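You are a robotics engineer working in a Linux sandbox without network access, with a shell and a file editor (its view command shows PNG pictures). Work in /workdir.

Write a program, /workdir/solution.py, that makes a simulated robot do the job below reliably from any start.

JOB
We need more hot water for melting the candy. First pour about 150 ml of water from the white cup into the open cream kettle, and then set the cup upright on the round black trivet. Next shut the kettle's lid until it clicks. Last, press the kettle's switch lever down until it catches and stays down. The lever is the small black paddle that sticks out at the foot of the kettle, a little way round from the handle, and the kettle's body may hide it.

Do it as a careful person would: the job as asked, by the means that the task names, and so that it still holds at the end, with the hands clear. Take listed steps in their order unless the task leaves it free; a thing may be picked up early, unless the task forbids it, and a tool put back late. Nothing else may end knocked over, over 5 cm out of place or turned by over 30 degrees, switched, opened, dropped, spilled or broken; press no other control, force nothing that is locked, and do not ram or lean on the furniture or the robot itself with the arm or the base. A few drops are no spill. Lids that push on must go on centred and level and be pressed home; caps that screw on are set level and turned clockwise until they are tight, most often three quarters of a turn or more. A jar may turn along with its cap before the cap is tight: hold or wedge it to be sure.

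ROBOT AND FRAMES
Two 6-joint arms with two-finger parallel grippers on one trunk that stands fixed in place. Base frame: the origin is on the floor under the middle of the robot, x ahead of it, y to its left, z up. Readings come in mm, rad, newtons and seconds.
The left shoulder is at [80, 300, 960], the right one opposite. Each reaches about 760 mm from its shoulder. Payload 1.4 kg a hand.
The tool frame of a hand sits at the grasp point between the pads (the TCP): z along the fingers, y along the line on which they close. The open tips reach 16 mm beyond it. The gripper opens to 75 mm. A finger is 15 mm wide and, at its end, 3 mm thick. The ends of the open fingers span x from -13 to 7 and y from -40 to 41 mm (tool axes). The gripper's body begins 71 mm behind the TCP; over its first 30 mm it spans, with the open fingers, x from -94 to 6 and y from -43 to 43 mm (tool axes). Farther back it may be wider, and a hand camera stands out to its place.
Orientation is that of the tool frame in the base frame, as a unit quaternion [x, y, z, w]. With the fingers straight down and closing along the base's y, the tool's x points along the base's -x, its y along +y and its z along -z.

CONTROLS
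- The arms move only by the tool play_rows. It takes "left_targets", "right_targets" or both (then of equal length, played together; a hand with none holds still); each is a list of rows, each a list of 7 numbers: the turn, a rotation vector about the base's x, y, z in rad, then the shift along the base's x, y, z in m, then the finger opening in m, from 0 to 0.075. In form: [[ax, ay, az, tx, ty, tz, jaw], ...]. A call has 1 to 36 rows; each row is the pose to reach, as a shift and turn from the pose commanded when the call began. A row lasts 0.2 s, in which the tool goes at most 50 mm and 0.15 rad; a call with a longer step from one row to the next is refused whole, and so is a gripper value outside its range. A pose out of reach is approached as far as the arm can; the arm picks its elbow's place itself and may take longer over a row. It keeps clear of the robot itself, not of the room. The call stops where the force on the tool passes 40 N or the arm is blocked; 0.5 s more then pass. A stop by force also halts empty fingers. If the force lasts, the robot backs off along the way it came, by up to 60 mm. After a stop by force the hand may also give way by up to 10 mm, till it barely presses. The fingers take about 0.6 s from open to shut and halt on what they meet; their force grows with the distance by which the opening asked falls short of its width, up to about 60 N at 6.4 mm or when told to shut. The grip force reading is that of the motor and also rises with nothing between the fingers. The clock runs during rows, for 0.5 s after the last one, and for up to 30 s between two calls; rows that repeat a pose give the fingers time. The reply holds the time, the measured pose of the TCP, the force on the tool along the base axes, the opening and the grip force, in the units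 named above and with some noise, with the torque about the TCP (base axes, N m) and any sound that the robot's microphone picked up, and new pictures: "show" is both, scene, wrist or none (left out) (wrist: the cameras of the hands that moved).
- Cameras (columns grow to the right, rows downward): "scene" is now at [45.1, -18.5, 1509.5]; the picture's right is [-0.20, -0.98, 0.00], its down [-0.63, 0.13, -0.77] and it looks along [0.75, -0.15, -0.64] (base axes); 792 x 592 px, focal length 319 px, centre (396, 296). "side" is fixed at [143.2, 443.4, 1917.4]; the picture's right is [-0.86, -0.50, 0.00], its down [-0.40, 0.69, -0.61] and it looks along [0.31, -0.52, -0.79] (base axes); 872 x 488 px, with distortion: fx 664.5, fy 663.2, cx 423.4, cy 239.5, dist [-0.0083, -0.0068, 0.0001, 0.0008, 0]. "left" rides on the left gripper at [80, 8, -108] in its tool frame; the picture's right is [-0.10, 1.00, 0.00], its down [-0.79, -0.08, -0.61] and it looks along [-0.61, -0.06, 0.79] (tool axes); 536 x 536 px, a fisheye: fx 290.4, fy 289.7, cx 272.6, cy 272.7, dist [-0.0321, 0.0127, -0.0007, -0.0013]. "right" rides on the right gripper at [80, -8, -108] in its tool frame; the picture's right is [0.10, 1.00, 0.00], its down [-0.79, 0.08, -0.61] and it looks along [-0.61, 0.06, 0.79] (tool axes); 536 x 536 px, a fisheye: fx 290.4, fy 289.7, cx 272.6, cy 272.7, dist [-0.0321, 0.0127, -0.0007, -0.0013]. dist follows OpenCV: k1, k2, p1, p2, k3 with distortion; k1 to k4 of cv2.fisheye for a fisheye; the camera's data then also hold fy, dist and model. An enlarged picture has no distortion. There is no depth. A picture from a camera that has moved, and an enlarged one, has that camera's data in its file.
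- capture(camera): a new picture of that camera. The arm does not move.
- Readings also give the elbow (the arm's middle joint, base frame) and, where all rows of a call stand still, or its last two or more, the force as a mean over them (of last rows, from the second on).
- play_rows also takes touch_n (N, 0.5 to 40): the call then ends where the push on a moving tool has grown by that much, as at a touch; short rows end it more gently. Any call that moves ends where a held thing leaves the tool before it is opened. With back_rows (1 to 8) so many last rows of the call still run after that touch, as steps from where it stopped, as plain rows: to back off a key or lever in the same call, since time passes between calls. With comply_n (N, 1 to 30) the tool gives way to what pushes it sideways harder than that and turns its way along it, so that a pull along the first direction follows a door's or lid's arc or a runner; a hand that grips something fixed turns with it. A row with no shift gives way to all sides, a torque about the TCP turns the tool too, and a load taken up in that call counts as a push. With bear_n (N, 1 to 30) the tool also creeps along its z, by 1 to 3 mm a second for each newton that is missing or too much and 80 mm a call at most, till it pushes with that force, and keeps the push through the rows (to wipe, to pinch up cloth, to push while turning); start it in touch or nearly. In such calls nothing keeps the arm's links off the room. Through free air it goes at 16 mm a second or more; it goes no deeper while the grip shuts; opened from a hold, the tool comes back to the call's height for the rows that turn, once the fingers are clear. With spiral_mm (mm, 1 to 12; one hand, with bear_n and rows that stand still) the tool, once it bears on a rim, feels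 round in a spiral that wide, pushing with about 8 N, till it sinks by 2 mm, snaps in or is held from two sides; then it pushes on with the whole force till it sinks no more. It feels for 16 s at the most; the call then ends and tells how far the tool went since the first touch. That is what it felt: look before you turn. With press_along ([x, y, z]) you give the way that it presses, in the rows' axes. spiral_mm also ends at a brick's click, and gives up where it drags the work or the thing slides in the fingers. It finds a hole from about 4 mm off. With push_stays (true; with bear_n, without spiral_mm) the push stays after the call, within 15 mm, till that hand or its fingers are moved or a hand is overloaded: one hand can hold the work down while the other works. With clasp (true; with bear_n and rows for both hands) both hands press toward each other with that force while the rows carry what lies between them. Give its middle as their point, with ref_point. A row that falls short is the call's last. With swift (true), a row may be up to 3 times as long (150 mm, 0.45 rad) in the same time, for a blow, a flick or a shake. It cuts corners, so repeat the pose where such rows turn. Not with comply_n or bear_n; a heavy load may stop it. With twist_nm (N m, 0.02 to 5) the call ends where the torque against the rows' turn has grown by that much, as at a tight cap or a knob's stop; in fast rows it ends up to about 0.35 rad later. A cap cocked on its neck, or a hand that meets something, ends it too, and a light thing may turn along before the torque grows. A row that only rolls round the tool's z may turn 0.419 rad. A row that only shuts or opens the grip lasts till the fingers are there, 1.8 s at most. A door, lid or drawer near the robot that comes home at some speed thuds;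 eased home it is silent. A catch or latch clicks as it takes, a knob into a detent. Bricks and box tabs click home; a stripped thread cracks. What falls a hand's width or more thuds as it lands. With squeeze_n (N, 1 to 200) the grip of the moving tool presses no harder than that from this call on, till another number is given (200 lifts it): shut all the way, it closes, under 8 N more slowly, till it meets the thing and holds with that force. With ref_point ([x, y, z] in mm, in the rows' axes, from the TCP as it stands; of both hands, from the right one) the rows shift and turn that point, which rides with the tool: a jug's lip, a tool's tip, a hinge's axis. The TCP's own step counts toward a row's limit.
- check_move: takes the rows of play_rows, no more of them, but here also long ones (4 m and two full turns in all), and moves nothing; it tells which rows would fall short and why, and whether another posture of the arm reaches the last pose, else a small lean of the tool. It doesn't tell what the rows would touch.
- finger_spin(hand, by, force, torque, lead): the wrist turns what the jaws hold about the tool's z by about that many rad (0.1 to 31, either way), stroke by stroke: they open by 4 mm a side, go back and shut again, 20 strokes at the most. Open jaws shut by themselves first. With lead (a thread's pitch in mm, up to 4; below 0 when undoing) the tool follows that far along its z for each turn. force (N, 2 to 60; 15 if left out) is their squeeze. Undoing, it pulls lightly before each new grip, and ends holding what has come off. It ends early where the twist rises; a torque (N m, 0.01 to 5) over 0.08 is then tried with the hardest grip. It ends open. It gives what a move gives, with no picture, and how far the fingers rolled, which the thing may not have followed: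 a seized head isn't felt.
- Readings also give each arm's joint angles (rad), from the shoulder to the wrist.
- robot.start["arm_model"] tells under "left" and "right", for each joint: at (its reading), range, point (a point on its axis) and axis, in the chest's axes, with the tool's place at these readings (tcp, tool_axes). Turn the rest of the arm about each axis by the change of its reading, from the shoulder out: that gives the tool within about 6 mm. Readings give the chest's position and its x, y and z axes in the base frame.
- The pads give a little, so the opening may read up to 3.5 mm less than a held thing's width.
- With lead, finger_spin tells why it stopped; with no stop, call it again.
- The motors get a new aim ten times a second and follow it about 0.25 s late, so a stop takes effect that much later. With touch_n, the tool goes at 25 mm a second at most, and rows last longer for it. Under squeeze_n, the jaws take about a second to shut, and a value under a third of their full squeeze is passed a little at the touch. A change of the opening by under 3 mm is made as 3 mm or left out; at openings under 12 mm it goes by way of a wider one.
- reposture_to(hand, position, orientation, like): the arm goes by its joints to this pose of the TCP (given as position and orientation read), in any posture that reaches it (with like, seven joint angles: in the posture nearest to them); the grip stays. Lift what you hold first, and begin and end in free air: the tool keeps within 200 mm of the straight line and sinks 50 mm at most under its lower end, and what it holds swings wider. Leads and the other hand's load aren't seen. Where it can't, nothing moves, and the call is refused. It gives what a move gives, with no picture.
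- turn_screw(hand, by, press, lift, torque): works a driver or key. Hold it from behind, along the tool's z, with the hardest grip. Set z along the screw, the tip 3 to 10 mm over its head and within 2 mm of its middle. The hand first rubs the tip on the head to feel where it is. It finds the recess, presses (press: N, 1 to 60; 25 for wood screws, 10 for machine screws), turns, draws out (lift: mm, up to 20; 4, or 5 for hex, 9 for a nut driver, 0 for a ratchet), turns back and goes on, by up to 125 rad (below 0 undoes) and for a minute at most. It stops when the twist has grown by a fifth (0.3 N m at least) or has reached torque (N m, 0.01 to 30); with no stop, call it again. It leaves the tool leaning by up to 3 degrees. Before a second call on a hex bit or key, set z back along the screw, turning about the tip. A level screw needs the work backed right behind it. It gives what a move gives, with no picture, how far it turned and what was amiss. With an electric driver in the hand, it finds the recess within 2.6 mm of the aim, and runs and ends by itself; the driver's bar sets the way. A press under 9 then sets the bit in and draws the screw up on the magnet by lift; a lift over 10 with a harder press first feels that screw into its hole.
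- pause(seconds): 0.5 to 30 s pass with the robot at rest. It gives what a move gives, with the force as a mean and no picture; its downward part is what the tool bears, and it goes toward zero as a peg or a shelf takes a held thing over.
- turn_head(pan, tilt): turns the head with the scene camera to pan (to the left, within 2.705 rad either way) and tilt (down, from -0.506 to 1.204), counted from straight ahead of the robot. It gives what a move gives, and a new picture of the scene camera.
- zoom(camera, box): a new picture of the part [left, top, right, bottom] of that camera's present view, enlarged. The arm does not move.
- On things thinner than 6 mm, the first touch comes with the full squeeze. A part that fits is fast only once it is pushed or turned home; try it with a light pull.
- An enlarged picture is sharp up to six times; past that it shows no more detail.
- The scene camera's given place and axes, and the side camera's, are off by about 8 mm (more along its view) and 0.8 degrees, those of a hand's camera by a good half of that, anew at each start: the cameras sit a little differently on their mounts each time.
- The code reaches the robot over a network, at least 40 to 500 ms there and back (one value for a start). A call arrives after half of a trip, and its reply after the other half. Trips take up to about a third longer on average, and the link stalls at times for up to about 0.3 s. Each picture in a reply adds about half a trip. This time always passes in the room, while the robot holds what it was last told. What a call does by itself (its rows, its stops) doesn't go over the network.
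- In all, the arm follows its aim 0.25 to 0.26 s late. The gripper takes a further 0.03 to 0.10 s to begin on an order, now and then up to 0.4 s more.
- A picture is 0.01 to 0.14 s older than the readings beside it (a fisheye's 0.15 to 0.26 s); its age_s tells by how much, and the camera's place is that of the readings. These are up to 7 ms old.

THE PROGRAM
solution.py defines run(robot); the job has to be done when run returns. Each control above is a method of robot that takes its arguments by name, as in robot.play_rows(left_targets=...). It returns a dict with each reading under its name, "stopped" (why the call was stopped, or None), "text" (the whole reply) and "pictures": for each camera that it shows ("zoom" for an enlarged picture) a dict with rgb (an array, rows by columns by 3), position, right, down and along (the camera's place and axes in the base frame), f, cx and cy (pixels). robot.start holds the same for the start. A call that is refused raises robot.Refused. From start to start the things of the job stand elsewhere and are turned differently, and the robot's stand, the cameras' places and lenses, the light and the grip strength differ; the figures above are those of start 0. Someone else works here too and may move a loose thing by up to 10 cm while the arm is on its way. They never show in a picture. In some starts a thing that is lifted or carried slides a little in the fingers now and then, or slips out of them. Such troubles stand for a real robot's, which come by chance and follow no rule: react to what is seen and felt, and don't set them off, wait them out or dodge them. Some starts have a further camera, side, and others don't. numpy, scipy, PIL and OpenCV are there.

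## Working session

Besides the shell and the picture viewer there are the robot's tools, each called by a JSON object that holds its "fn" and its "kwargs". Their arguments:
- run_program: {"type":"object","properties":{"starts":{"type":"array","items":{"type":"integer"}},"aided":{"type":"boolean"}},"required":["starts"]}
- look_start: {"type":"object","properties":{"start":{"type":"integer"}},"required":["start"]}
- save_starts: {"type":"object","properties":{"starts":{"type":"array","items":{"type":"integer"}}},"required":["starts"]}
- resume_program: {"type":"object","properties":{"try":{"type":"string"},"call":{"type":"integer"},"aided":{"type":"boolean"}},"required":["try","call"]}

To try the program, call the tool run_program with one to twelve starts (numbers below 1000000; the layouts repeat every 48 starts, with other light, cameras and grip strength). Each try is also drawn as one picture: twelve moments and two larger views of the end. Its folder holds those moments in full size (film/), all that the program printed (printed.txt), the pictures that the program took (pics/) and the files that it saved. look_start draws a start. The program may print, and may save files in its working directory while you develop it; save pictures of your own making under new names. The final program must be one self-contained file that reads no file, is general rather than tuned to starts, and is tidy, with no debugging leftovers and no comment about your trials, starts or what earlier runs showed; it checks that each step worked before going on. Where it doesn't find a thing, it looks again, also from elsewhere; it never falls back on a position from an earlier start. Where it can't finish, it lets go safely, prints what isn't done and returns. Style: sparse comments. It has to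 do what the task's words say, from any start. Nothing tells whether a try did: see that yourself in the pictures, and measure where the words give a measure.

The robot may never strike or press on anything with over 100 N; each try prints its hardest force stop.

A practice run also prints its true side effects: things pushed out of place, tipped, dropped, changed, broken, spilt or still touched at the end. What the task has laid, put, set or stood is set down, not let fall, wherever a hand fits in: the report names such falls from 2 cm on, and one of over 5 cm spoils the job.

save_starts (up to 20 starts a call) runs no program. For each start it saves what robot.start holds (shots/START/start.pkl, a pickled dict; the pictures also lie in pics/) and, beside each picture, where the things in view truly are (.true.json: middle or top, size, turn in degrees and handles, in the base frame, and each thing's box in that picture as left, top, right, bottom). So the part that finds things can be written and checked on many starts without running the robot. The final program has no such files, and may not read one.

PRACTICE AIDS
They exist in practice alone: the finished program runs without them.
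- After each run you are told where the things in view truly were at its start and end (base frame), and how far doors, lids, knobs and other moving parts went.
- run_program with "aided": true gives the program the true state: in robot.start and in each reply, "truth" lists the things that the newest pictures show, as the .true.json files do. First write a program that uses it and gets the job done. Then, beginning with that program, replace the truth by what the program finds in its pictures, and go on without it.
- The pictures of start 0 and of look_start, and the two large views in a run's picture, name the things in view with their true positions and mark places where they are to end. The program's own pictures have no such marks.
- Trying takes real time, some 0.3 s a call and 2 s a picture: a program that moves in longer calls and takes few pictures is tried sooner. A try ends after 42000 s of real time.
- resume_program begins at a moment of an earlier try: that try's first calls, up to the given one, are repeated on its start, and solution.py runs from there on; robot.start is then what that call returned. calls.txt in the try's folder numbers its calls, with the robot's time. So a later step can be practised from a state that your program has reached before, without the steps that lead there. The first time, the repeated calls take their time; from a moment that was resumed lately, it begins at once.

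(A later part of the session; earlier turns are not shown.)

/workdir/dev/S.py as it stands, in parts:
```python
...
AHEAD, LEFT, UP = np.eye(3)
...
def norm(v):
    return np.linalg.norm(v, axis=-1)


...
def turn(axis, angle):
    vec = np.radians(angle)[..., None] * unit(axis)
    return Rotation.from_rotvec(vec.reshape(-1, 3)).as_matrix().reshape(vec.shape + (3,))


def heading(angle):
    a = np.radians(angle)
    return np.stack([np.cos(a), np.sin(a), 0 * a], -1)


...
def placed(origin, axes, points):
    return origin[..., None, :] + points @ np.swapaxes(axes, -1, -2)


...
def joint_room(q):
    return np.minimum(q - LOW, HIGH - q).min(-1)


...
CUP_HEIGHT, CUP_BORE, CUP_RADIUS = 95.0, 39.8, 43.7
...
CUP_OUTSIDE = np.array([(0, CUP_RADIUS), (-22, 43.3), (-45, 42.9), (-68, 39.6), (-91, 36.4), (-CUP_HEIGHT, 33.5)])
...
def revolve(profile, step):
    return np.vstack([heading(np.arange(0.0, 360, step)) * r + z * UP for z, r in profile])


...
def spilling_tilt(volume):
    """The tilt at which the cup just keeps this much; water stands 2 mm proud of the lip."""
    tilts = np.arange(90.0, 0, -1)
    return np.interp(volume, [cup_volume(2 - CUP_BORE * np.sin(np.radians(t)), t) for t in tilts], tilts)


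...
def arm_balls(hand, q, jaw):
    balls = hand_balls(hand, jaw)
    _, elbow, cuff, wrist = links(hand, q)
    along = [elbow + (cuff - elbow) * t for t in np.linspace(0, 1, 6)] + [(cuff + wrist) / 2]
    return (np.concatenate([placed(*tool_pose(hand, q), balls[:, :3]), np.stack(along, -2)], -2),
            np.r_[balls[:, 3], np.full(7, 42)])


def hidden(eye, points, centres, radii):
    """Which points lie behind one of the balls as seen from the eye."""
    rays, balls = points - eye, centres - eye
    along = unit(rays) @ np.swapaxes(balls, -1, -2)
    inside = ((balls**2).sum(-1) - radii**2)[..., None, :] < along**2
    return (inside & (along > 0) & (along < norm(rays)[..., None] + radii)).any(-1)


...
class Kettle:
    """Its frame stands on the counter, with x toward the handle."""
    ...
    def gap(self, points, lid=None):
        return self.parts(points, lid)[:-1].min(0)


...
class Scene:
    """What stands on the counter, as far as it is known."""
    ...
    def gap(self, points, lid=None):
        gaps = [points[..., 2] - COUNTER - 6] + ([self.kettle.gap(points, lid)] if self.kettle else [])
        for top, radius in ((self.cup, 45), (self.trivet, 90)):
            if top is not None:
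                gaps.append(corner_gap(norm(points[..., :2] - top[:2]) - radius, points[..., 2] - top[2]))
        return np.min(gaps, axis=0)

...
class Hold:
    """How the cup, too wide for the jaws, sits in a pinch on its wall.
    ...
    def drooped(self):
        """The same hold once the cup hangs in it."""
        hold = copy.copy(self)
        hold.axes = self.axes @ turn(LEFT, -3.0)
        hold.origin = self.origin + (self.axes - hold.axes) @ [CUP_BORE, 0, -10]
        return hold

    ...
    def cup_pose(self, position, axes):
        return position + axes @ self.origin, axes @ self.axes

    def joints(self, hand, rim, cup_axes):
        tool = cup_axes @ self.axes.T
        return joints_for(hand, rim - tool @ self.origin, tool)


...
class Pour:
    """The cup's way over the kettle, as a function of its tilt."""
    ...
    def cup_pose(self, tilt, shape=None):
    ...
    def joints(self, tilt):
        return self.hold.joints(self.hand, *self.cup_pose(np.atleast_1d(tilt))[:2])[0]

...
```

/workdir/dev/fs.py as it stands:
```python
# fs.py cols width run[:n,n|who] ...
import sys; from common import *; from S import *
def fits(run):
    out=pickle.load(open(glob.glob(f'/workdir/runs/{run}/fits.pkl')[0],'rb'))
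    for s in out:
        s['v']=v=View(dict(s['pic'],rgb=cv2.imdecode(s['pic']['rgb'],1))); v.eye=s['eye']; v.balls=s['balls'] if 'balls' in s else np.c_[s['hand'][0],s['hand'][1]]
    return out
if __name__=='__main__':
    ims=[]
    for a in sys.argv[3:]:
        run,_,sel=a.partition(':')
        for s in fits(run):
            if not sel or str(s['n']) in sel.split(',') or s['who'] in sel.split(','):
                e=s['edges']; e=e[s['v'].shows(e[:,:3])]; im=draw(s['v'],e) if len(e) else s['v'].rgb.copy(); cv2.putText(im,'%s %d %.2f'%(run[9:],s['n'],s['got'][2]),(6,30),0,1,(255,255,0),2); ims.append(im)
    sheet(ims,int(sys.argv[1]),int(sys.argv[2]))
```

{"fn": "run_program", "kwargs": {"starts": [0,1,8,10,15,27]}}

```text
start 0: the program ran to its end; ended at 252 s after 79 calls; force stops 0; side effects: none; picture: runs/020_start0/film.png
truly, at the start (base frame, mm): white cup middle [369.0, -110.0, 958.0], turned -11.0 degrees; kettle middle [550.0, 80.0, 1024.0], turned 110.0 degrees; trivet middle [451.0, -326.0, 919.0], turned -154.0 degrees; kettle lid middle [542.0, 100.0, 1182.0], turned to 82.0 degrees (shut 0.0, open 82.0); kettle switch middle [633.0, 135.0, 948.0], turned to 0.0 degrees (shut 0.0, open 14.0); hob four zone key middle [422.0, 393.0, 916.0], slid to -0.0 (shut 0.0, open 2.0); hob three zone key middle [422.0, 433.0, 916.0], slid to -0.0 (shut 0.0, open 2.0); oven temperature dial middle [315.0, 353.0, 816.0], turned to -0.0 degrees (shut 0.0, open 260.0); hob two zone key middle [422.0, 473.0, 916.0], slid to -0.0 (shut 0.0, open 2.0); hob one zone key middle [422.0, 513.0, 916.0], slid to -0.0 (shut 0.0, open 2.0); hob plus key middle [422.0, 573.0, 916.0], slid to -0.0 (shut 0.0, open 2.0); hob minus key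 middle [422.0, 613.0, 916.0], slid to -0.0 (shut 0.0, open 2.0); kettle base middle [561.0, 50.0, 921.0], turned -71.0 degrees; hob power key middle [422.0, 653.0, 916.0], slid to -0.0 (shut 0.0, open 2.0); oven mode dial middle [315.0, 693.0, 816.0], turned to -0.0 degrees (shut 0.0, open 270.0)
truly, at the end (base frame, mm): white cup middle [473.0, -337.0, 976.0], turned -55.0 degrees; kettle middle [547.0, 84.0, 1024.0], turned 114.0 degrees; trivet middle [451.0, -326.0, 919.0], turned -154.0 degrees; kettle lid middle [558.0, 58.0, 1125.0], turned to -0.0 degrees (shut 0.0, open 82.0); kettle switch middle [625.0, 144.0, 939.0], turned to 14.0 degrees (shut 0.0, open 14.0)
truly, parts that move: kettle lid turns from 0 (shut) to 82 (open) degrees: 82 at the start, -0 to 82 on the way, -0 at the end; kettle switch turns from 0 (shut) to 14 (open) degrees: 0 at the start, 0 to 14 on the way, 14 at the end; hob four zone key slides from 0 (shut) to 2 (open) mm: -0 at the start, -0 to -0 on the way, -0 at the end; hob three zone key slides from 0 (shut) to 2 (open) mm: -0 at the start, -0 to -0 on the way, -0 at the end; oven temperature dial turns from 0 (shut) to 260 (open) degrees: -0 at the start, -0 to -0 on the way, -0 at the end; hob two zone key slides from 0 (shut) to 2 (open) mm: -0 at the start, -0 to -0 on the way, -0 at the end; hob one zone key slides from 0 (shut) to 2 (open) mm: -0 at the start, -0 to -0 on the way, -0 at the end; hob plus key slides from 0 (shut) to 2 (open) mm: -0 at the start, -0 to -0 on the way, -0 at the end
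Poured about 142 ml.
Done.
low:find_trivet=0.40 low:find_trivet=0.25 low:find_trivet=0.20 r35 192ml low:pick_cup=0.44 low:pick_cup=0.42 o8.0 o8.0/199ml o7.8/201ml o7.6/59ml o7.6 o7.6/58ml o7.6/57ml l:click14N l:click10N lit t252

start 1: the program ran to its end; ended at 263 s after 77 calls; force stops 0; side effects: none; picture: runs/020_start1/film.png
truly, at the start (base frame, mm): white cup middle [540.0, -43.0, 958.0], turned 102.0 degrees; kettle middle [550.0, 180.0, 1024.0], turned 110.0 degrees; trivet middle [426.0, -246.0, 919.0], turned -91.0 degrees; kettle lid middle [542.0, 200.0, 1182.0], turned to 82.0 degrees (shut 0.0, open 82.0); kettle switch middle [633.0, 235.0, 948.0], turned to 0.0 degrees (shut 0.0, open 14.0); hob four zone key middle [422.0, 493.0, 916.0], slid to -0.0 (shut 0.0, open 2.0); oven temperature dial middle [315.0, 453.0, 816.0], turned to -0.0 degrees (shut 0.0, open 260.0); hob three zone key middle [422.0, 533.0, 916.0], slid to -0.0 (shut 0.0, open 2.0); hob two zone key middle [422.0, 573.0, 916.0], slid to -0.0 (shut 0.0, open 2.0); kettle base middle [561.0, 150.0, 921.0], turned -71.0 degrees; hob one zone key middle [422.0, 613.0, 916.0], slid to -0.0 (shut 0.0, open 2.0); hob plus key middle [422.0, 673.0, 916.0], slid to -0.0 (shut 0.0, open 2.0); hob minus key middle [422.0, 713.0, 916.0], slid to -0.0 (shut 0.0, open 2.0)
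truly, at the end (base frame, mm): white cup middle [445.0, -250.0, 976.0], turned 78.0 degrees; kettle middle [550.0, 180.0, 1024.0], turned 110.0 degrees; trivet middle [426.0, -246.0, 919.0], turned -91.0 degrees; kettle lid middle [559.0, 153.0, 1125.0], turned to -0.0 degrees (shut 0.0, open 82.0); kettle switch middle [632.0, 234.0, 939.0], turned to 14.0 degrees (shut 0.0, open 14.0); hob four zone key middle [422.0, 493.0, 916.0], slid to -0.0 (shut 0.0, open 2.0); hob three zone key middle [422.0, 533.0, 916.0], slid to -0.0 (shut 0.0, open 2.0); hob two zone key middle [422.0, 573.0, 916.0], slid to -0.0 (shut 0.0, open 2.0); oven temperature dial middle [315.0, 453.0, 816.0], turned to -0.0 degrees (shut 0.0, open 260.0); hob one zone key middle [422.0, 613.0, 916.0], slid to -0.0 (shut 0.0, open 2.0)
truly, parts that move: kettle lid turns from 0 (shut) to 82 (open) degrees: 82 at the start, -0 to 82 on the way, -0 at the end; kettle switch turns from 0 (shut) to 14 (open) degrees: 0 at the start, 0 to 14 on the way, 14 at the end; hob four zone key slides from 0 (shut) to 2 (open) mm: -0 at the start, -0 to -0 on the way, -0 at the end; oven temperature dial turns from 0 (shut) to 260 (open) degrees: -0 at the start, -0 to -0 on the way, -0 at the end; hob three zone key slides from 0 (shut) to 2 (open) mm: -0 at the start, -0 to -0 on the way, -0 at the end; hob two zone key slides from 0 (shut) to 2 (open) mm: -0 at the start, -0 to -0 on the way, -0 at the end; hob one zone key slides from 0 (shut) to 2 (open) mm: -0 at the start, -0 to -0 on the way, -0 at the end; hob plus key slides from 0 (shut) to 2 (open) mm: -0 at the start, -0 to -0 on the way, -0 at the end
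Poured about 153 ml.
Done.
r30 195ml low:pick_cup=0.43 o8.7 o8.0/204ml o8.0/202ml o8.0/204ml o7.4/51ml o7.4 o7.3/47ml o7.3/47ml l:click14N l:click6N lit t262

start 8: the program ran to its end; ended at 246 s after 75 calls; force stops 0; side effects: none; picture: runs/020_start8/film.png
truly, at the start (base frame, mm): white cup middle [417.0, -119.0, 958.0], turned -93.0 degrees; kettle middle [600.0, 30.0, 1024.0], turned 110.0 degrees; trivet middle [566.0, -309.0, 919.0], turned 32.0 degrees; kettle lid middle [592.0, 50.0, 1182.0], turned to 82.0 degrees (shut 0.0, open 82.0); kettle switch middle [683.0, 85.0, 948.0], turned to 0.0 degrees (shut 0.0, open 14.0); oven temperature dial middle [365.0, 303.0, 816.0], turned to -0.0 degrees (shut 0.0, open 260.0); hob four zone key middle [472.0, 343.0, 916.0], slid to -0.0 (shut 0.0, open 2.0); hob three zone key middle [472.0, 383.0, 916.0], slid to -0.0 (shut 0.0, open 2.0); hob two zone key middle [472.0, 423.0, 916.0], slid to -0.0 (shut 0.0, open 2.0); hob one zone key middle [472.0, 463.0, 916.0], slid to -0.0 (shut 0.0, open 2.0); hob plus key middle [472.0, 523.0, 916.0], slid to -0.0 (shut 0.0, open 2.0); hob minus key middle [472.0, 563.0, 916.0], slid to -0.0 (shut 0.0, open 2.0); hob power key middle [472.0, 603.0, 916.0], slid to -0.0 (shut 0.0, open 2.0); oven mode dial middle [365.0, 643.0, 816.0], turned to -0.0 degrees (shut 0.0, open 270.0); oven door middle [394.0, 473.0, 530.0], turned to -0.0 degrees (shut 0.0, open 88.0); kettle base middle [611.0, 0.0, 921.0], turned -71.0 degrees
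truly, at the end (base frame, mm): white cup middle [583.0, -312.0, 976.0], turned -126.0 degrees; kettle middle [600.0, 30.0, 1024.0], turned 109.0 degrees; trivet middle [566.0, -309.0, 919.0], turned 31.0 degrees; kettle lid middle [609.0, 3.0, 1125.0], turned to -0.0 degrees (shut 0.0, open 82.0); kettle switch middle [682.0, 84.0, 939.0], turned to 14.0 degrees (shut 0.0, open 14.0); hob one zone key middle [472.0, 463.0, 916.0], slid to -0.0 (shut 0.0, open 2.0); hob plus key middle [472.0, 523.0, 916.0], slid to -0.0 (shut 0.0, open 2.0); hob two zone key middle [472.0, 423.0, 916.0], slid to -0.0 (shut 0.0, open 2.0); hob minus key middle [472.0, 563.0, 916.0], slid to -0.0 (shut 0.0, open 2.0); hob three zone key middle [472.0, 383.0, 916.0], slid to -0.0 (shut 0.0, open 2.0); hob power key middle [472.0, 603.0, 916.0], slid to -0.0 (shut 0.0, open 2.0); hob four zone key middle [472.0, 343.0, 916.0], slid to -0.0 (shut 0.0, open 2.0); oven mode dial middle [365.0, 643.0, 816.0], turned to -0.0 degrees (shut 0.0, open 270.0); oven temperature dial middle [365.0, 303.0, 816.0], turned to -0.0 degrees (shut 0.0, open 260.0)
truly, parts that move: kettle lid turns from 0 (shut) to 82 (open) degrees: 82 at the start, -0 to 82 on the way, -0 at the end; kettle switch turns from 0 (shut) to 14 (open) degrees: 0 at the start, 0 to 14 on the way, 14 at the end; oven temperature dial turns from 0 (shut) to 260 (open) degrees: -0 at the start, -0 to -0 on the way, -0 at the end; hob four zone key slides from 0 (shut) to 2 (open) mm: -0 at the start, -0 to -0 on the way, -0 at the end; hob three zone key slides from 0 (shut) to 2 (open) mm: -0 at the start, -0 to -0 on the way, -0 at the end; hob two zone key slides from 0 (shut) to 2 (open) mm: -0 at the start, -0 to -0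 on the way, -0 at the end; hob one zone key slides from 0 (shut) to 2 (open) mm: -0 at the start, -0 to -0 on the way, -0 at the end; hob plus key slides from 0 (shut) to 2 (open) mm: -0 at the start, -0 to -0 on the way, -0 at the end
Poured about 145 ml.
Done.
r35 194ml o7.2 o7.2/205ml o7.2/59ml o7.2 o7.2 o7.2 r:click16N l:click10N lit t246

start 10: the program ran to its end; ended at 266 s after 78 calls; force stops 0; side effects: spilled 159 ml or g; something was spilt; picture: runs/020_start10/film.png
truly, at the start (base frame, mm): white cup middle [423.0, 59.0, 958.0], turned 104.0 degrees; kettle middle [600.0, 230.0, 1024.0], turned 110.0 degrees; trivet middle [464.0, -171.0, 919.0], turned 17.0 degrees; kettle lid middle [592.0, 250.0, 1182.0], turned to 82.0 degrees (shut 0.0, open 82.0); kettle switch middle [683.0, 285.0, 948.0], turned to 0.0 degrees (shut 0.0, open 14.0); oven temperature dial middle [365.0, 503.0, 816.0], turned to -0.0 degrees (shut 0.0, open 260.0); hob four zone key middle [472.0, 543.0, 916.0], slid to -0.0 (shut 0.0, open 2.0); kettle base middle [611.0, 200.0, 921.0], turned -71.0 degrees; hob three zone key middle [472.0, 583.0, 916.0], slid to -0.0 (shut 0.0, open 2.0); hob two zone key middle [472.0, 623.0, 916.0], slid to -0.0 (shut 0.0, open 2.0); hob one zone key middle [472.0, 663.0, 916.0], slid to -0.0 (shut 0.0, open 2.0); kitchen unit cupboard door middle [427.0, 95.0, 515.0], turned to 0.0 degrees (shut 0.0, open 94.0)
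truly, at the end (base frame, mm): white cup middle [479.0, -180.0, 976.0], turned 102.0 degrees; kettle middle [595.0, 229.0, 1024.0], turned 114.0 degrees; trivet middle [464.0, -171.0, 919.0], turned 17.0 degrees; kettle lid middle [606.0, 203.0, 1125.0], turned to -0.0 degrees (shut 0.0, open 82.0); kettle switch middle [673.0, 289.0, 939.0], turned to 14.0 degrees (shut 0.0, open 14.0); hob four zone key middle [472.0, 543.0, 916.0], slid to -0.0 (shut 0.0, open 2.0); oven temperature dial middle [365.0, 503.0, 816.0], turned to -0.0 degrees (shut 0.0, open 260.0); hob three zone key middle [472.0, 583.0, 916.0], slid to -0.0 (shut 0.0, open 2.0); hob two zone key middle [472.0, 623.0, 916.0], slid to -0.0 (shut 0.0, open 2.0); hob one zone key middle [472.0, 663.0, 916.0], slid to -0.0 (shut 0.0, open 2.0); hob plus key middle [472.0, 723.0, 916.0], slid to -0.0 (shut 0.0, open 2.0)
truly, parts that move: kettle lid turns from 0 (shut) to 82 (open) degrees: 82 at the start, -0 to 82 on the way, -0 at the end; kettle switch turns from 0 (shut) to 14 (open) degrees: 0 at the start, 0 to 14 on the way, 14 at the end; oven temperature dial turns from 0 (shut) to 260 (open) degrees: -0 at the start, -0 to -0 on the way, -0 at the end; hob four zone key slides from 0 (shut) to 2 (open) mm: -0 at the start, -0 to -0 on the way, -0 at the end; hob three zone key slides from 0 (shut) to 2 (open) mm: -0 at the start, -0 to -0 on the way, -0 at the end; hob two zone key slides from 0 (shut) to 2 (open) mm: -0 at the start, -0 to -0 on the way, -0 at the end; hob one zone key slides from 0 (shut) to 2 (open) mm: -0 at the start, -0 to -0 on the way, -0 at the end; kitchen unit cupboard door turns from 0 (shut) to 94 (open) degrees: 0 at the start, 0 to 0 on the way, 0 at the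 end
Poured about 166 ml.
Done.
l30 189ml o8.6 o8.3/202ml o8.3/199ml low:find_kettle=0.44 o8.3/198ml o8.1/32ml o8.1 o8.1 o8.1 l:click16N l:click6N lit t265

start 15: the program ran to its end; ended at 140 s after 41 calls; force stops 0; side effects: none; picture: runs/020_start15/film.png
truly, at the start (base frame, mm): white cup middle [427.0, -19.0, 958.0], turned -75.0 degrees; kettle middle [600.0, 180.0, 1024.0], turned 110.0 degrees; trivet middle [472.0, -222.0, 919.0], turned -154.0 degrees; kettle lid middle [592.0, 200.0, 1182.0], turned to 82.0 degrees (shut 0.0, open 82.0); kettle switch middle [683.0, 235.0, 948.0], turned to 0.0 degrees (shut 0.0, open 14.0); oven temperature dial middle [365.0, 453.0, 816.0], turned to -0.0 degrees (shut 0.0, open 260.0); hob four zone key middle [472.0, 493.0, 916.0], slid to -0.0 (shut 0.0, open 2.0); hob three zone key middle [472.0, 533.0, 916.0], slid to -0.0 (shut 0.0, open 2.0); hob two zone key middle [472.0, 573.0, 916.0], slid to -0.0 (shut 0.0, open 2.0); kettle base middle [611.0, 150.0, 921.0], turned -71.0 degrees; hob one zone key middle [472.0, 613.0, 916.0], slid to -0.0 (shut 0.0, open 2.0); hob plus key middle [472.0, 673.0, 916.0], slid to -0.0 (shut 0.0, open 2.0)
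truly, at the end (base frame, mm): white cup middle [431.0, -19.0, 958.0], turned -60.0 degrees; kettle middle [600.0, 180.0, 1024.0], turned 110.0 degrees; trivet middle [472.0, -222.0, 919.0], turned -154.0 degrees; kettle lid middle [592.0, 200.0, 1182.0], turned to 82.0 degrees (shut 0.0, open 82.0); kettle switch middle [683.0, 235.0, 948.0], turned to 0.0 degrees (shut 0.0, open 14.0); hob four zone key middle [472.0, 493.0, 916.0], slid to -0.0 (shut 0.0, open 2.0); hob three zone key middle [472.0, 533.0, 916.0], slid to -0.0 (shut 0.0, open 2.0); oven temperature dial middle [365.0, 453.0, 816.0], turned to -0.0 degrees (shut 0.0, open 260.0); hob two zone key middle [472.0, 573.0, 916.0], slid to -0.0 (shut 0.0, open 2.0); hob one zone key middle [472.0, 613.0, 916.0], slid to -0.0 (shut 0.0, open 2.0); hob plus key middle [472.0, 673.0, 916.0], slid to -0.0 (shut 0.0, open 2.0); hob minus key middle [472.0, 713.0, 916.0], slid to -0.0 (shut 0.0, open 2.0); hob power key middle [472.0, 753.0, 916.0], slid to -0.0 (shut 0.0, open 2.0)
truly, parts that move: kettle lid turns from 0 (shut) to 82 (open) degrees: 82 at the start, 82 to 82 on the way, 82 at the end; kettle switch turns from 0 (shut) to 14 (open) degrees: 0 at the start, 0 to 0 on the way, 0 at the end; oven temperature dial turns from 0 (shut) to 260 (open) degrees: -0 at the start, -0 to -0 on the way, -0 at the end; hob four zone key slides from 0 (shut) to 2 (open) mm: -0 at the start, -0 to -0 on the way, -0 at the end; hob three zone key slides from 0 (shut) to 2 (open) mm: -0 at the start, -0 to -0 on the way, -0 at the end; hob two zone key slides from 0 (shut) to 2 (open) mm: -0 at the start, -0 to -0 on the way, -0 at the end; hob one zone key slides from 0 (shut) to 2 (open) mm: -0 at the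 start, -0 to -0 on the way, -0 at the end; hob plus key slides from 0 (shut) to 2 (open) mm: -0 at the start, -0 to -0 on the way, -0 at the end
Setback: the cup does not show in the hand
Setback: the cup does not show in the hand
Setback: the cup does not show in the hand
Setback: the cup does not show in the hand
Setback: the cup does not show in the hand
Not done: pouring the water, standing the cup on the trivet, shutting the lid, switching the kettle on.
l20 191ml o7.0 low:see_held_cup=0.24 low:see_held_cup=0.27 low:see_held_cup=0.23 low:see_held_cup=0.24 low:see_held_cup=0.24 o3.7 o3.7/192ml o3.7/192ml t139

start 27: the program ran to its end; ended at 255 s after 91 calls; force stops 0; side effects: none; picture: runs/020_start27/film.png
truly, at the start (base frame, mm): white cup middle [462.0, -26.0, 958.0], turned 175.0 degrees; kettle middle [650.0, 80.0, 1024.0], turned 110.0 degrees; trivet middle [614.0, -344.0, 919.0], turned 175.0 degrees; kettle lid middle [642.0, 100.0, 1182.0], turned to 82.0 degrees (shut 0.0, open 82.0); kettle switch middle [733.0, 135.0, 948.0], turned to 0.0 degrees (shut 0.0, open 14.0); oven temperature dial middle [415.0, 353.0, 816.0], turned to 0.0 degrees (shut 0.0, open 260.0); hob three zone key middle [522.0, 433.0, 916.0], slid to -0.0 (shut 0.0, open 2.0); hob two zone key middle [522.0, 473.0, 916.0], slid to -0.0 (shut 0.0, open 2.0); hob one zone key middle [522.0, 513.0, 916.0], slid to -0.0 (shut 0.0, open 2.0); hob plus key middle [522.0, 573.0, 916.0], slid to -0.0 (shut 0.0, open 2.0); hob minus key middle [522.0, 613.0, 916.0], slid to -0.0 (shut 0.0, open 2.0); oven mode dial middle [415.0, 693.0, 816.0], turned to -0.0 degrees (shut 0.0, open 270.0); hob power key middle [522.0, 653.0, 916.0], slid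 to -0.0 (shut 0.0, open 2.0); kettle base middle [661.0, 50.0, 921.0], turned -71.0 degrees; oven door middle [444.0, 523.0, 530.0], turned to -0.0 degrees (shut 0.0, open 88.0)
truly, at the end (base frame, mm): white cup middle [625.0, -348.0, 976.0], turned 119.0 degrees; kettle middle [651.0, 77.0, 1024.0], turned 109.0 degrees; trivet middle [614.0, -344.0, 919.0], turned 175.0 degrees; kettle lid middle [660.0, 50.0, 1125.0], turned to -0.0 degrees (shut 0.0, open 82.0); kettle switch middle [734.0, 130.0, 939.0], turned to 14.0 degrees (shut 0.0, open 14.0); oven temperature dial middle [415.0, 353.0, 816.0], turned to 0.0 degrees (shut 0.0, open 260.0); oven mode dial middle [415.0, 693.0, 816.0], turned to -0.0 degrees (shut 0.0, open 270.0)
truly, parts that move: kettle lid turns from 0 (shut) to 82 (open) degrees: 82 at the start, -0 to 82 on the way, -0 at the end; kettle switch turns from 0 (shut) to 14 (open) degrees: 0 at the start, 0 to 14 on the way, 14 at the end; oven temperature dial turns from 0 (shut) to 260 (open) degrees: 0 at the start, 0 to 0 on the way, 0 at the end; hob three zone key slides from 0 (shut) to 2 (open) mm: -0 at the start, -0 to -0 on the way, -0 at the end; hob two zone key slides from 0 (shut) to 2 (open) mm: -0 at the start, -0 to -0 on the way, -0 at the end; hob one zone key slides from 0 (shut) to 2 (open) mm: -0 at the start, -0 to -0 on the way, -0 at the end; hob plus key slides from 0 (shut) to 2 (open) mm: -0 at the start, -0 to -0 on the way, -0 at the end; hob minus key slides from 0 (shut) to 2 (open) mm: -0 at the start, -0 to -0 on the way, -0 at the end
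Poured about 148 ml.
Done.
r25 192ml o7.0 o6.2/200ml o6.2/201ml o4.7/195ml o4.3/47ml low:find_trivet=0.00 low:find_trivet=0.26 low:find_trivet=0.25 low:find_trivet=0.00 low:find_trivet=0.26 low:find_trivet=0.09 low:find_trivet=0.08 low:find_trivet=0.24 low:find_trivet=0.25 o4.3 o4.2 o4.2 l:click12N l:click10N lit t255
```

```bash
cd /workdir/dev; grep -v wrist_view ../runs/020_start10/log.txt | sed -n 3,42p | cut -c1-140; python3 fs.py 4 390 020_start10:see_held_cup; ls ../runs/020_start10/film
```

```text
  3   follow right withdraw [ 270. -299.  999.] err [-1.  1.  0.] F [0. 0. 0.] [ 2. -1.  0.] o 74.9
  4   follow right travel [ 252. -481. 1071.] err [-1. -1. -2.] F [0. 0. 0.] [-0.  3. -2.] o 74.9
  6 align find_kettle 0.51 [617. 195. 901.] d [ 9.  3. -9.] tilt 0.0>0.0 yaw 109 open [74.9, 74.9]
  8 align find_trivet 0.62 [ 464. -181.  910.] d [ 0. -1. -0.] tilt 0.0>0.0 yaw 0 open [74.9, 74.9]
 10 align find_cup 0.61 [ 419.   53. 1012.] d [-5. -3.  7.] tilt 0.0>0.0 yaw -0 open [74.9, 74.9]
 10 pour plan right 35.0 510 [-161.  -72.  -27.   19.  -12.  -59.  -28.  -28.  -18.   -2.   31.   20.   22.   20.]
 10 pour plan right 30.0 377 [-178.  -70.    4.   33.  -30.  -58.  -26.  -28.   -6.  -25.   74.   26.   20.   20.]
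 10 pour plan right 25.0 242 [-162.  -66.  -24.   31.  -18.  -43.  -28.  -28.   -6.  -11.   69.   55.   36.   21.]
 10 pour plan right 20.0 199 [-185.  -71.   -5.   32.  -13.  -55.  -18.  -28.  -10.   -4.   35.   42.   26.   23.]
 10 pour plan left 35.0 116 [-228.  128.    4.   22.  -41.  -23.  -16.  -28.  -16.  -26.   83.   78.   50.   28.]
 10 pour plan left 30.0 89 [-197.  135.  -22.   17.  -50.  -16.    0.  -28.  -14.  -16.   99.   76.   50.   37.]
 10 pour plan left 25.0 94 [-202.  134.   -7.   26.  -38.  -48.    1.  -22.    3.   -1.   92.   66.   48.   38.]
 10 pour plan left 20.0 107 [-206.  136.  -20.    7.   22.  -12.    7.  -15.   -1.  -14.   53.   61.   41.   54.]
 11   follow left travel [ 438.   82. 1093.] err [-3. -3.  2.] F [0. 0. 0.] [-0.  2.  1.] o 49.9
 12   follow left pick_cup [ 443.   86. 1064.] err [ 1. -0. -0.] F [0. 0. 0.] [ 0. -1.  2.] o 49.9
 13 align pick_cup 0.62 [429.  64. 996.] d [ 10.  10. -15.] tilt 0.0>2.6 yaw 60 open [49.9, 74.9]
 14   follow left pick_cup [ 453.   95. 1030.] err [ 1. -0. -1.] F [0. 0. 0.] [-1. -0.  1.] o 49.9
 15 align pick_cup 0.50 [430.  61. 996.] d [ 1. -3. -0.] tilt 2.6>3.5 yaw 60 open [49.9, 74.9]
 16   follow left pick_cup [ 452.   93. 1003.] err [-0.  0.  2.] F [0. 0. 0.] [1. 0. 3.] o 49.9
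 17   follow left pick_cup [452.  94. 989.] err [ 0.  0. -0.] F [0. 0. 0.] [1. 0. 2.] o 49.9
 19   follow left pick_cup [ 453.   92. 1022.] err [-1.  1. -4.] F [ 0.  0. -5.] [-2.  0. -9.] o 8.6
 20 align see_held_cup 0.54 [ 432.   58. 1027.] d [ 1. -2.  0.] tilt 4.1>3.5 yaw 66 open [8.6, 74.9]
 20 water None
 20 pour plan left 30.0 94 [-204.  132.  -16.   24.  -39.   10.   -5.  -28.  -13.  -14.  103.   67.   48.   32.]
 21   follow left travel [ 577.  188. 1230.] err [-5.  2.  7.] F [ 0.  0. -5.] [-3.  2. -7.] o 8.3
 22 align see_held_cup 0.49 [ 581.  152. 1270.] d [-13. -11.  14.] tilt 33.9>36.3 yaw 123 open [8.3, 74.9]
 22 water 202.85490389413212
 23 align find_kettle 0.57 [609. 193. 911.] d [-2.  0.  1.] tilt 0.0>0.0 yaw 108 open [8.3, 74.9]
 23 pour plan left 30.0 144 [-134.   68.  -14.    1.  -60.   40.   -3.   20.  -10.   11.   76.   33.   42.   49.]
 25   follow left travel [ 608.  321. 1228.] err [ 2. -1. -1.] F [ 0.  0. -5.] [ 0. -0. -2.] o 8.3
 26 align see_held_cup 0.71 [ 585.  280. 1226.] d [10.  1.  7.] tilt 32.2>33.8 yaw 72 open [8.3, 74.9]
 26 water 199.54800272612093
 27 align find_kettle 0.44 [611. 193. 910.] d [-1.  0.  0.] tilt 0.0>0.0 yaw 109 open [8.3, 74.9]
 28   follow left travel [ 598.  320. 1211.] err [  3.  -0. -10.] F [ 0.  0. -5.] [ 1.  0. -6.] o 8.3
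 29 align see_held_cup 0.70 [ 576.  281. 1210.] d [-0.  3. -1.] tilt 31.0>30.9 yaw 69 open [8.3, 74.9]
 29 water 198.46545415781438
 30 align find_kettle 0.51 [611. 193. 909.] d [-0.  1. -1.] tilt 0.0>0.0 yaw 108 open [8.3, 74.9]
 31   follow left pour [ 626.  242. 1243.] err [2. 0. 4.] F [ 0.  0. -3.] [ 6. -0. -2.] o 8.3
 32   follow left pour [ 596.  318. 1224.] err [-0. -0.  2.] F [ 0.  0. -3.] [-0. -0. -6.] o 8.1
 33   follow left travel [ 592.  316. 1231.] err [-3. -2.  9.] F [ 0.  0. -3.] [-2.  1. -4.] o 8.1
00_0s.png
01_11s.png
02_25s.png
03_52s.png
04_65s.png
05_95s.png
06_122s.png
07_156s.png
08_177s.png
09_201s.png
10_241s.png
11_266s.png
```

View /workdir/runs/020_start10/film.png

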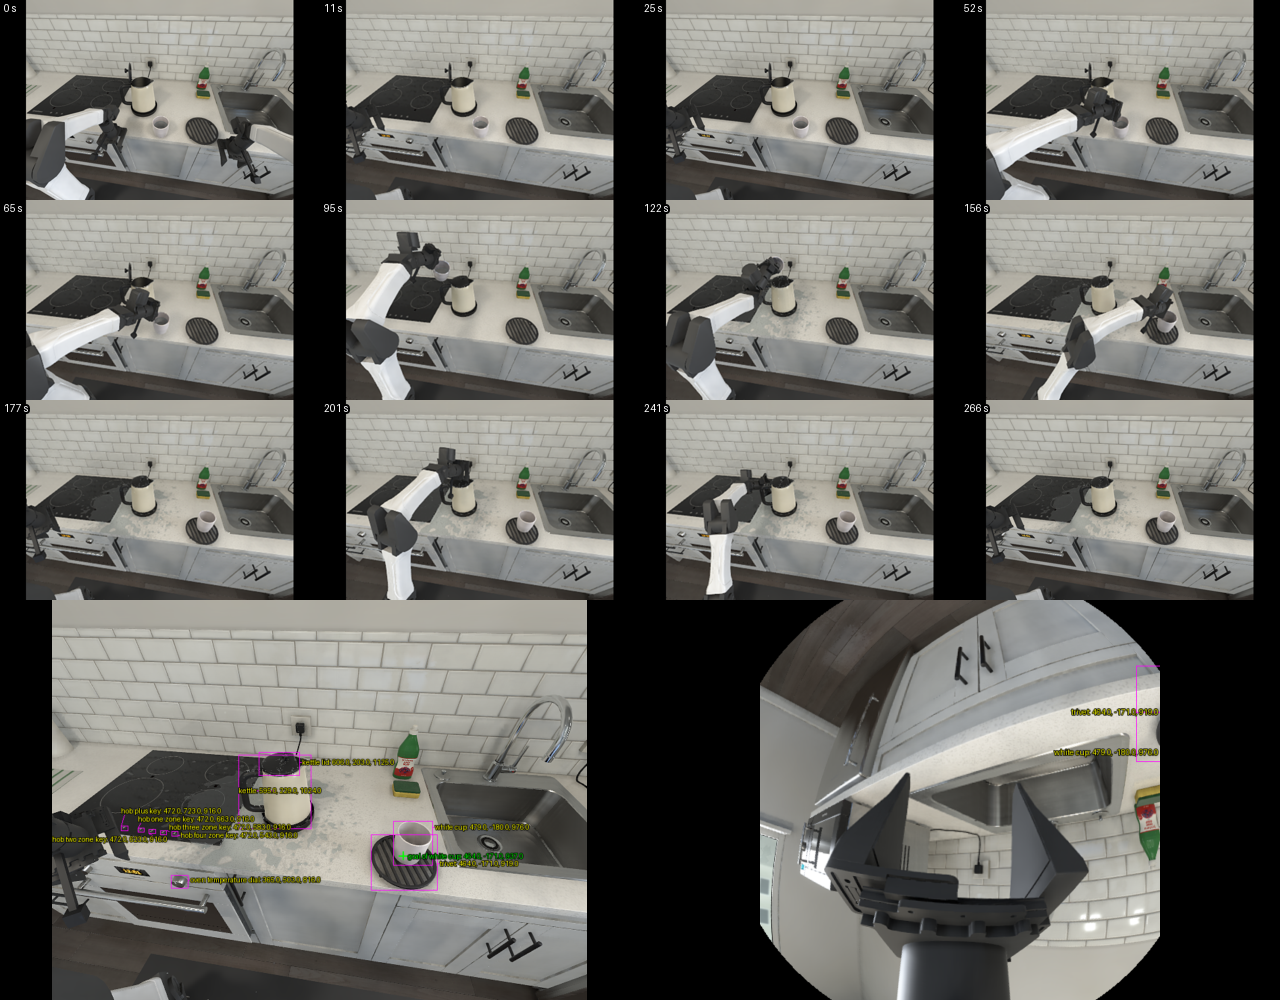

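```bash
cd /workdir/dev; cat > pp.py <<'E'
from common import *; from S import *; import time, sys
eye=np.array([45.,-10,1510])
def parts(p,x):
    self=p; kettle=p.scene.kettle; x=x[None]
    tilts = np.interp(np.linspace(0,3,13), range(4), self.knots)
    rim, axes, lip, toward = self.cup_pose(tilts, x)
    q, span = self.hold.joints(self.hand, rim, axes)
    centres, radii = arm_balls(self.hand, q, 8)
    hand_gap = (kettle.gap(centres) - radii).min((1, 2))
    cup_gap = kettle.gap(placed(rim, axes, revolve(CUP_OUTSIDE,6))).min((1, 2))
    over = (lip - kettle.mouth)[:, 4:]
    landing = over + heading(toward[:, 4:]) * 1.8 * np.sqrt(over[..., 2:])
    off = np.maximum(norm(over[..., :2]), norm(landing[..., :2])).max(-1)
    sights = placed(rim[:, 0], axes[:, 0], revolve([(0, CUP_BORE)], 15))
    unseen = hidden(self.eye, sights, centres[:, 0, 10:], radii[10:]).mean(-1)
    return 'span%d room%.2f hand%d cup%d off%d uns%.2f'%(span.max(),joint_room(q).min(),hand_gap[0],cup_gap[0],off[0],unseen[0])
np.set_printoptions(precision=0,linewidth=220)
if __name__=='__main__':
  for k in [(611,150),(611,200),(661,100)]:
    sc=Scene(Kettle(np.array([*k,910.]),turn(UP,110.)))
    for hand,sense in (('right',1),('right',-1),('left',-1),('left',1)):
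        for slant in (35.,25.):
            t=time.time(); p=Pour(sc,hand,Hold(slant,sense).drooped(),spilling_tilt(200),spilling_tilt(50),eye)
            print(k,hand,sense,slant,'%.0f'%p.cost,parts(p,p.shape),p.shape.astype(int),'%.1fs'%(time.time()-t))
E
python3 pp.py
```

```text
(611, 150) right 1 35.0 167 span507 room0.56 hand25 cup7 off53 uns0.38 [-153  -73  -26   36  -42  -52  -27  -27    3  -21   90   68   48   21] 1.7s
(611, 150) right 1 25.0 99 span507 room0.56 hand28 cup18 off43 uns0.38 [-165  -64   -9   16  -46  -43  -17  -23   -2  -24  104   80   57   40] 1.5s
(611, 150) right -1 35.0 355 span507 room0.56 hand0 cup-7 off46 uns0.62 [-130  155   23  -44  -55  -27  -18  -28    4  -24   78   55   35   58] 1.5s
(611, 150) right -1 25.0 127 span507 room0.56 hand22 cup17 off45 uns0.54 [-162  152  -30   11  -57  -52  -15  -27  -16  -13   97   78   57   50] 1.6s
(611, 150) left -1 35.0 120 span504 room0.26 hand13 cup14 off33 uns0.46 [-231  129   29   33  -31  -51  -21  -25    4  -20   32   84   55   54] 1.6s
(611, 150) left -1 25.0 98 span489 room0.24 hand17 cup9 off27 uns0.62 [-203  132  -16   18  -30    3   -3  -26    0  -24   91   63   42   36] 1.5s
(611, 150) left 1 35.0 96 span485 room0.45 hand23 cup24 off26 uns0.71 [-226 -117   22   44   -7  -26  -11  -24  -10  -10   93   87   68   52] 1.6s
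(611, 150) left 1 25.0 59 span493 room0.24 hand27 cup22 off23 uns0.50 [-180  -64  -11   18  -59  -16    0  -16   17   -4   99   83   51   37] 0.9s
(611, 200) right 1 35.0 750 span515 room0.28 hand26 cup-30 off46 uns0.50 [-161  -72  -27    1  -47  -56  -27  -28  -19  -18   82   20   22   28] 1.4s
(611, 200) right 1 25.0 428 span512 room0.44 hand22 cup-10 off51 uns0.38 [-159  -65  -14   25  -20  -60  -28  -28   -8  -17   64   50   29   21] 1.4s
(611, 200) right -1 35.0 921 span516 room0.21 hand-2 cup-40 off47 uns0.58 [-111  157   15   -8  -59  -35  -28  -27  -28  -25   31   20   20   20] 1.1s
(611, 200) right -1 25.0 509 span507 room0.56 hand9 cup-23 off46 uns0.75 [-175  148    6   32  -47  -50  -28  -28  -23  -13   87   24   36   42] 1.4s
(611, 200) left -1 35.0 111 span502 room0.20 hand10 cup20 off27 uns0.62 [-189  135  -11   31  -20    9    2  -27   17  -19   98   77   65   34] 1.6s
(611, 200) left -1 25.0 93 span462 room0.24 hand20 cup7 off31 uns0.54 [-220  130    2   22  -59  -53  -12  -27  -18  -21   39   79   69   35] 1.7s
(611, 200) left 1 35.0 96 span478 room0.42 hand25 cup20 off25 uns0.75 [-226 -112   24   43   31  -58   -5  -24   -5  -23   33   79   51   32] 1.7s
(611, 200) left 1 25.0 69 span483 room0.37 hand28 cup20 off14 uns0.71 [-187  -67  -12   32  -53  -28    6  -13    7   -5  100   78   51   32] 1.6s
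(661, 100) right 1 35.0 336 span507 room0.56 hand28 cup-22 off41 uns0.50 [-174  -83   -2   28  -57  -48  -20  -28  -21  -25   69   31   32   20] 1.3s
(661, 100) right 1 25.0 123 span507 room0.56 hand28 cup19 off53 uns0.38 [-168  -72  -20   21  -58  -43  -27  -27    8  -27   95   81   57   37] 1.8s
(661, 100) right -1 35.0 459 span507 room0.56 hand-2 cup-12 off51 uns0.58 [-134  150   12  -38  -56  -16  -28  -27  -24  -27   68   48   52   40] 1.6s
(661, 100) right -1 25.0 166 span507 room0.57 hand19 cup10 off51 uns0.50 [-166  148  -30   10  -26  -56  -26  -27  -19  -24   91   71   51   44] 1.9s
(661, 100) left -1 35.0 181 span504 room0.19 hand2 cup1 off33 uns0.54 [-214  118    5   42  -57  -54  -14  -28    0    6   37   75   56   30] 1.3s
(661, 100) left -1 25.0 131 span505 room0.41 hand14 cup3 off28 uns0.67 [-213  124   -9   17  -60  -59   -7  -27  -14  -23   30   69   68   40] 1.6s
(661, 100) left 1 35.0 109 span494 room0.50 hand22 cup17 off28 uns0.75 [-234 -119   27   37  -58  -35  -17  -22  -12  -18   53   87   69   41] 1.7s
(661, 100) left 1 25.0 96 span481 room0.52 hand24 cup25 off24 uns0.75 [-234 -113   24   43  -57  -22  -13  -19    0  -23   90   87   58   34] 1.3s
```

```bash
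cd /workdir/dev; python3 fs.py 4 390 020_start10:22,26 020_start15:pick_cup,see_held_cup 020_start0:pick_cup | head; python3 - <<'E'
from fs import *
print([(s['who'],s['n']) for s in fits('020_start15')])
E
grep -v wrist_view ../runs/020_start15/log.txt | sed -n 6,32p | cut -c1-130
```

```text
[('find_kettle', 6), ('find_trivet', 8), ('find_cup', 10), ('pick_cup', 13), ('pick_cup', 15), ('see_held_cup', 20), ('see_held_cup', 22), ('see_held_cup', 24), ('see_held_cup', 26), ('see_held_cup', 28), ('see_held_cup', 30), ('see_held_cup', 31), ('see_held_cup', 33), ('see_held_cup', 35)]
  8 align find_trivet 0.65 [ 478. -225.  910.] d [ 2. -1. -0.] tilt 0.0>0.0 yaw 0 open [75.0, 75.0]
 10 align find_cup 0.58 [ 428.  -18. 1011.] d [-4.  2.  6.] tilt 0.0>0.0 yaw -0 open [75.0, 75.0]
 10 pour plan right 35.0 150 [-154.  -74.  -22.   39.  -57.  -55.  -28.  -28.  -27.  -19.  113.   71.   48.   36.]
 10 pour plan right 30.0 117 [-164.  -71.   -6.   32.  -53.  -45.  -22.  -27.   20.  -22.  112.   78.   52.   31.]
 10 pour plan right 25.0 100 [-173.  -72.  -25.   17.  -59.  -57.  -13.  -28.   20.  -26.   94.   79.   48.   26.]
 10 pour plan right 20.0 83 [-172.  -64.  -27.   13.  -56.  -23.  -11.  -22.   25.  -22.   95.   79.   43.   25.]
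 10 pour plan left 35.0 107 [-210.  130.    7.   33.  -51.   14.   -2.  -27.   -4.  -18.   99.   90.   52.   52.]
 10 pour plan left 30.0 106 [-221.  127.   12.   32.  -59.  -59.   -1.  -27.  -17.   -8.   34.   87.   59.   34.]
 10 pour plan left 25.0 86 [-199.  136.   -1.   26.  -58.    2.    0.  -24.   16.  -18.   97.   69.   68.   52.]
 10 pour plan left 20.0 81 [-204.  134.   -4.   21.  -38.    2.    3.  -21.   -1.   -5.   98.   70.   52.   47.]
 11   follow left travel [ 450.    9. 1093.] err [-3. -3. -1.] F [0. 0. 0.] [-2.  2.  0.] o 50.0
 12   follow left pick_cup [ 453.   10. 1073.] err [ 1. -2.  5.] F [0. 0. 0.] [-1. -0.  2.] o 50.0
 13 align pick_cup 0.59 [ 430.  -21. 1011.] d [ 2. -3.  1.] tilt 0.0>0.7 yaw 55 open [50.0, 75.0]
 14   follow left pick_cup [ 454.    9. 1051.] err [-0. -0.  1.] F [0. 0. 0.] [-1.  0.  1.] o 50.0
 15 align pick_cup 0.57 [ 428.  -21. 1013.] d [-2.  0.  1.] tilt 0.7>1.5 yaw 55 open [50.0, 75.0]
 16   follow left pick_cup [ 452.   11. 1021.] err [-0.  1. -1.] F [0. 0. 0.] [-0. -0.  2.] o 50.0
 17   follow left pick_cup [ 454.    8. 1010.] err [ 1. -1. -0.] F [0. 0. 0.] [-2.  0.  4.] o 50.0
 19   follow left pick_cup [ 451.   10. 1042.] err [-1. -0. -4.] F [ 0.  0. -5.] [-0.  1. -9.] o 7.0
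 20 align see_held_cup 0.50 [ 430.  -24. 1041.] d [ 3. -3. -2.] tilt 1.5>3.1 yaw 57 open [7.0, 75.0]
 20 water None
 20 pour plan left 20.0 85 [-209.  129.  -14.   13.  -17.    8.    0.  -23.  -11.  -15.   96.   65.   54.   40.]
 21   follow left travel [ 606.  145. 1228.] err [-3.  0.  8.] F [ 0.  0. -5.] [-4.  3. -8.] o 6.8
 22 align see_held_cup 0.24 [ 616.  108. 1228.] d [-11. -10. -22.] tilt 33.8>29.8 yaw 128 open [6.8, 75.0]
 22 pour plan left 20.0 85 [-209.  129.  -14.   13.  -17.    8.    0.  -23.  -11.  -15.   96.   65.   54.   40.]
 23   follow left travel [ 608.  146. 1221.] err [-0.  1.  1.] F [ 0.  0. -5.] [-2. -1. -3.] o 6.8
 24 align see_held_cup 0.27 [ 617.  106. 1219.] d [-13. -13. -23.] tilt 32.7>36.5 yaw 127 open [6.8, 75.0]
 24 pour plan left 20.0 85 [-209.  129.  -14.   13.  -17.    8.    0.  -23.  -11.  -15.   96.   65.   54.   40.]
```

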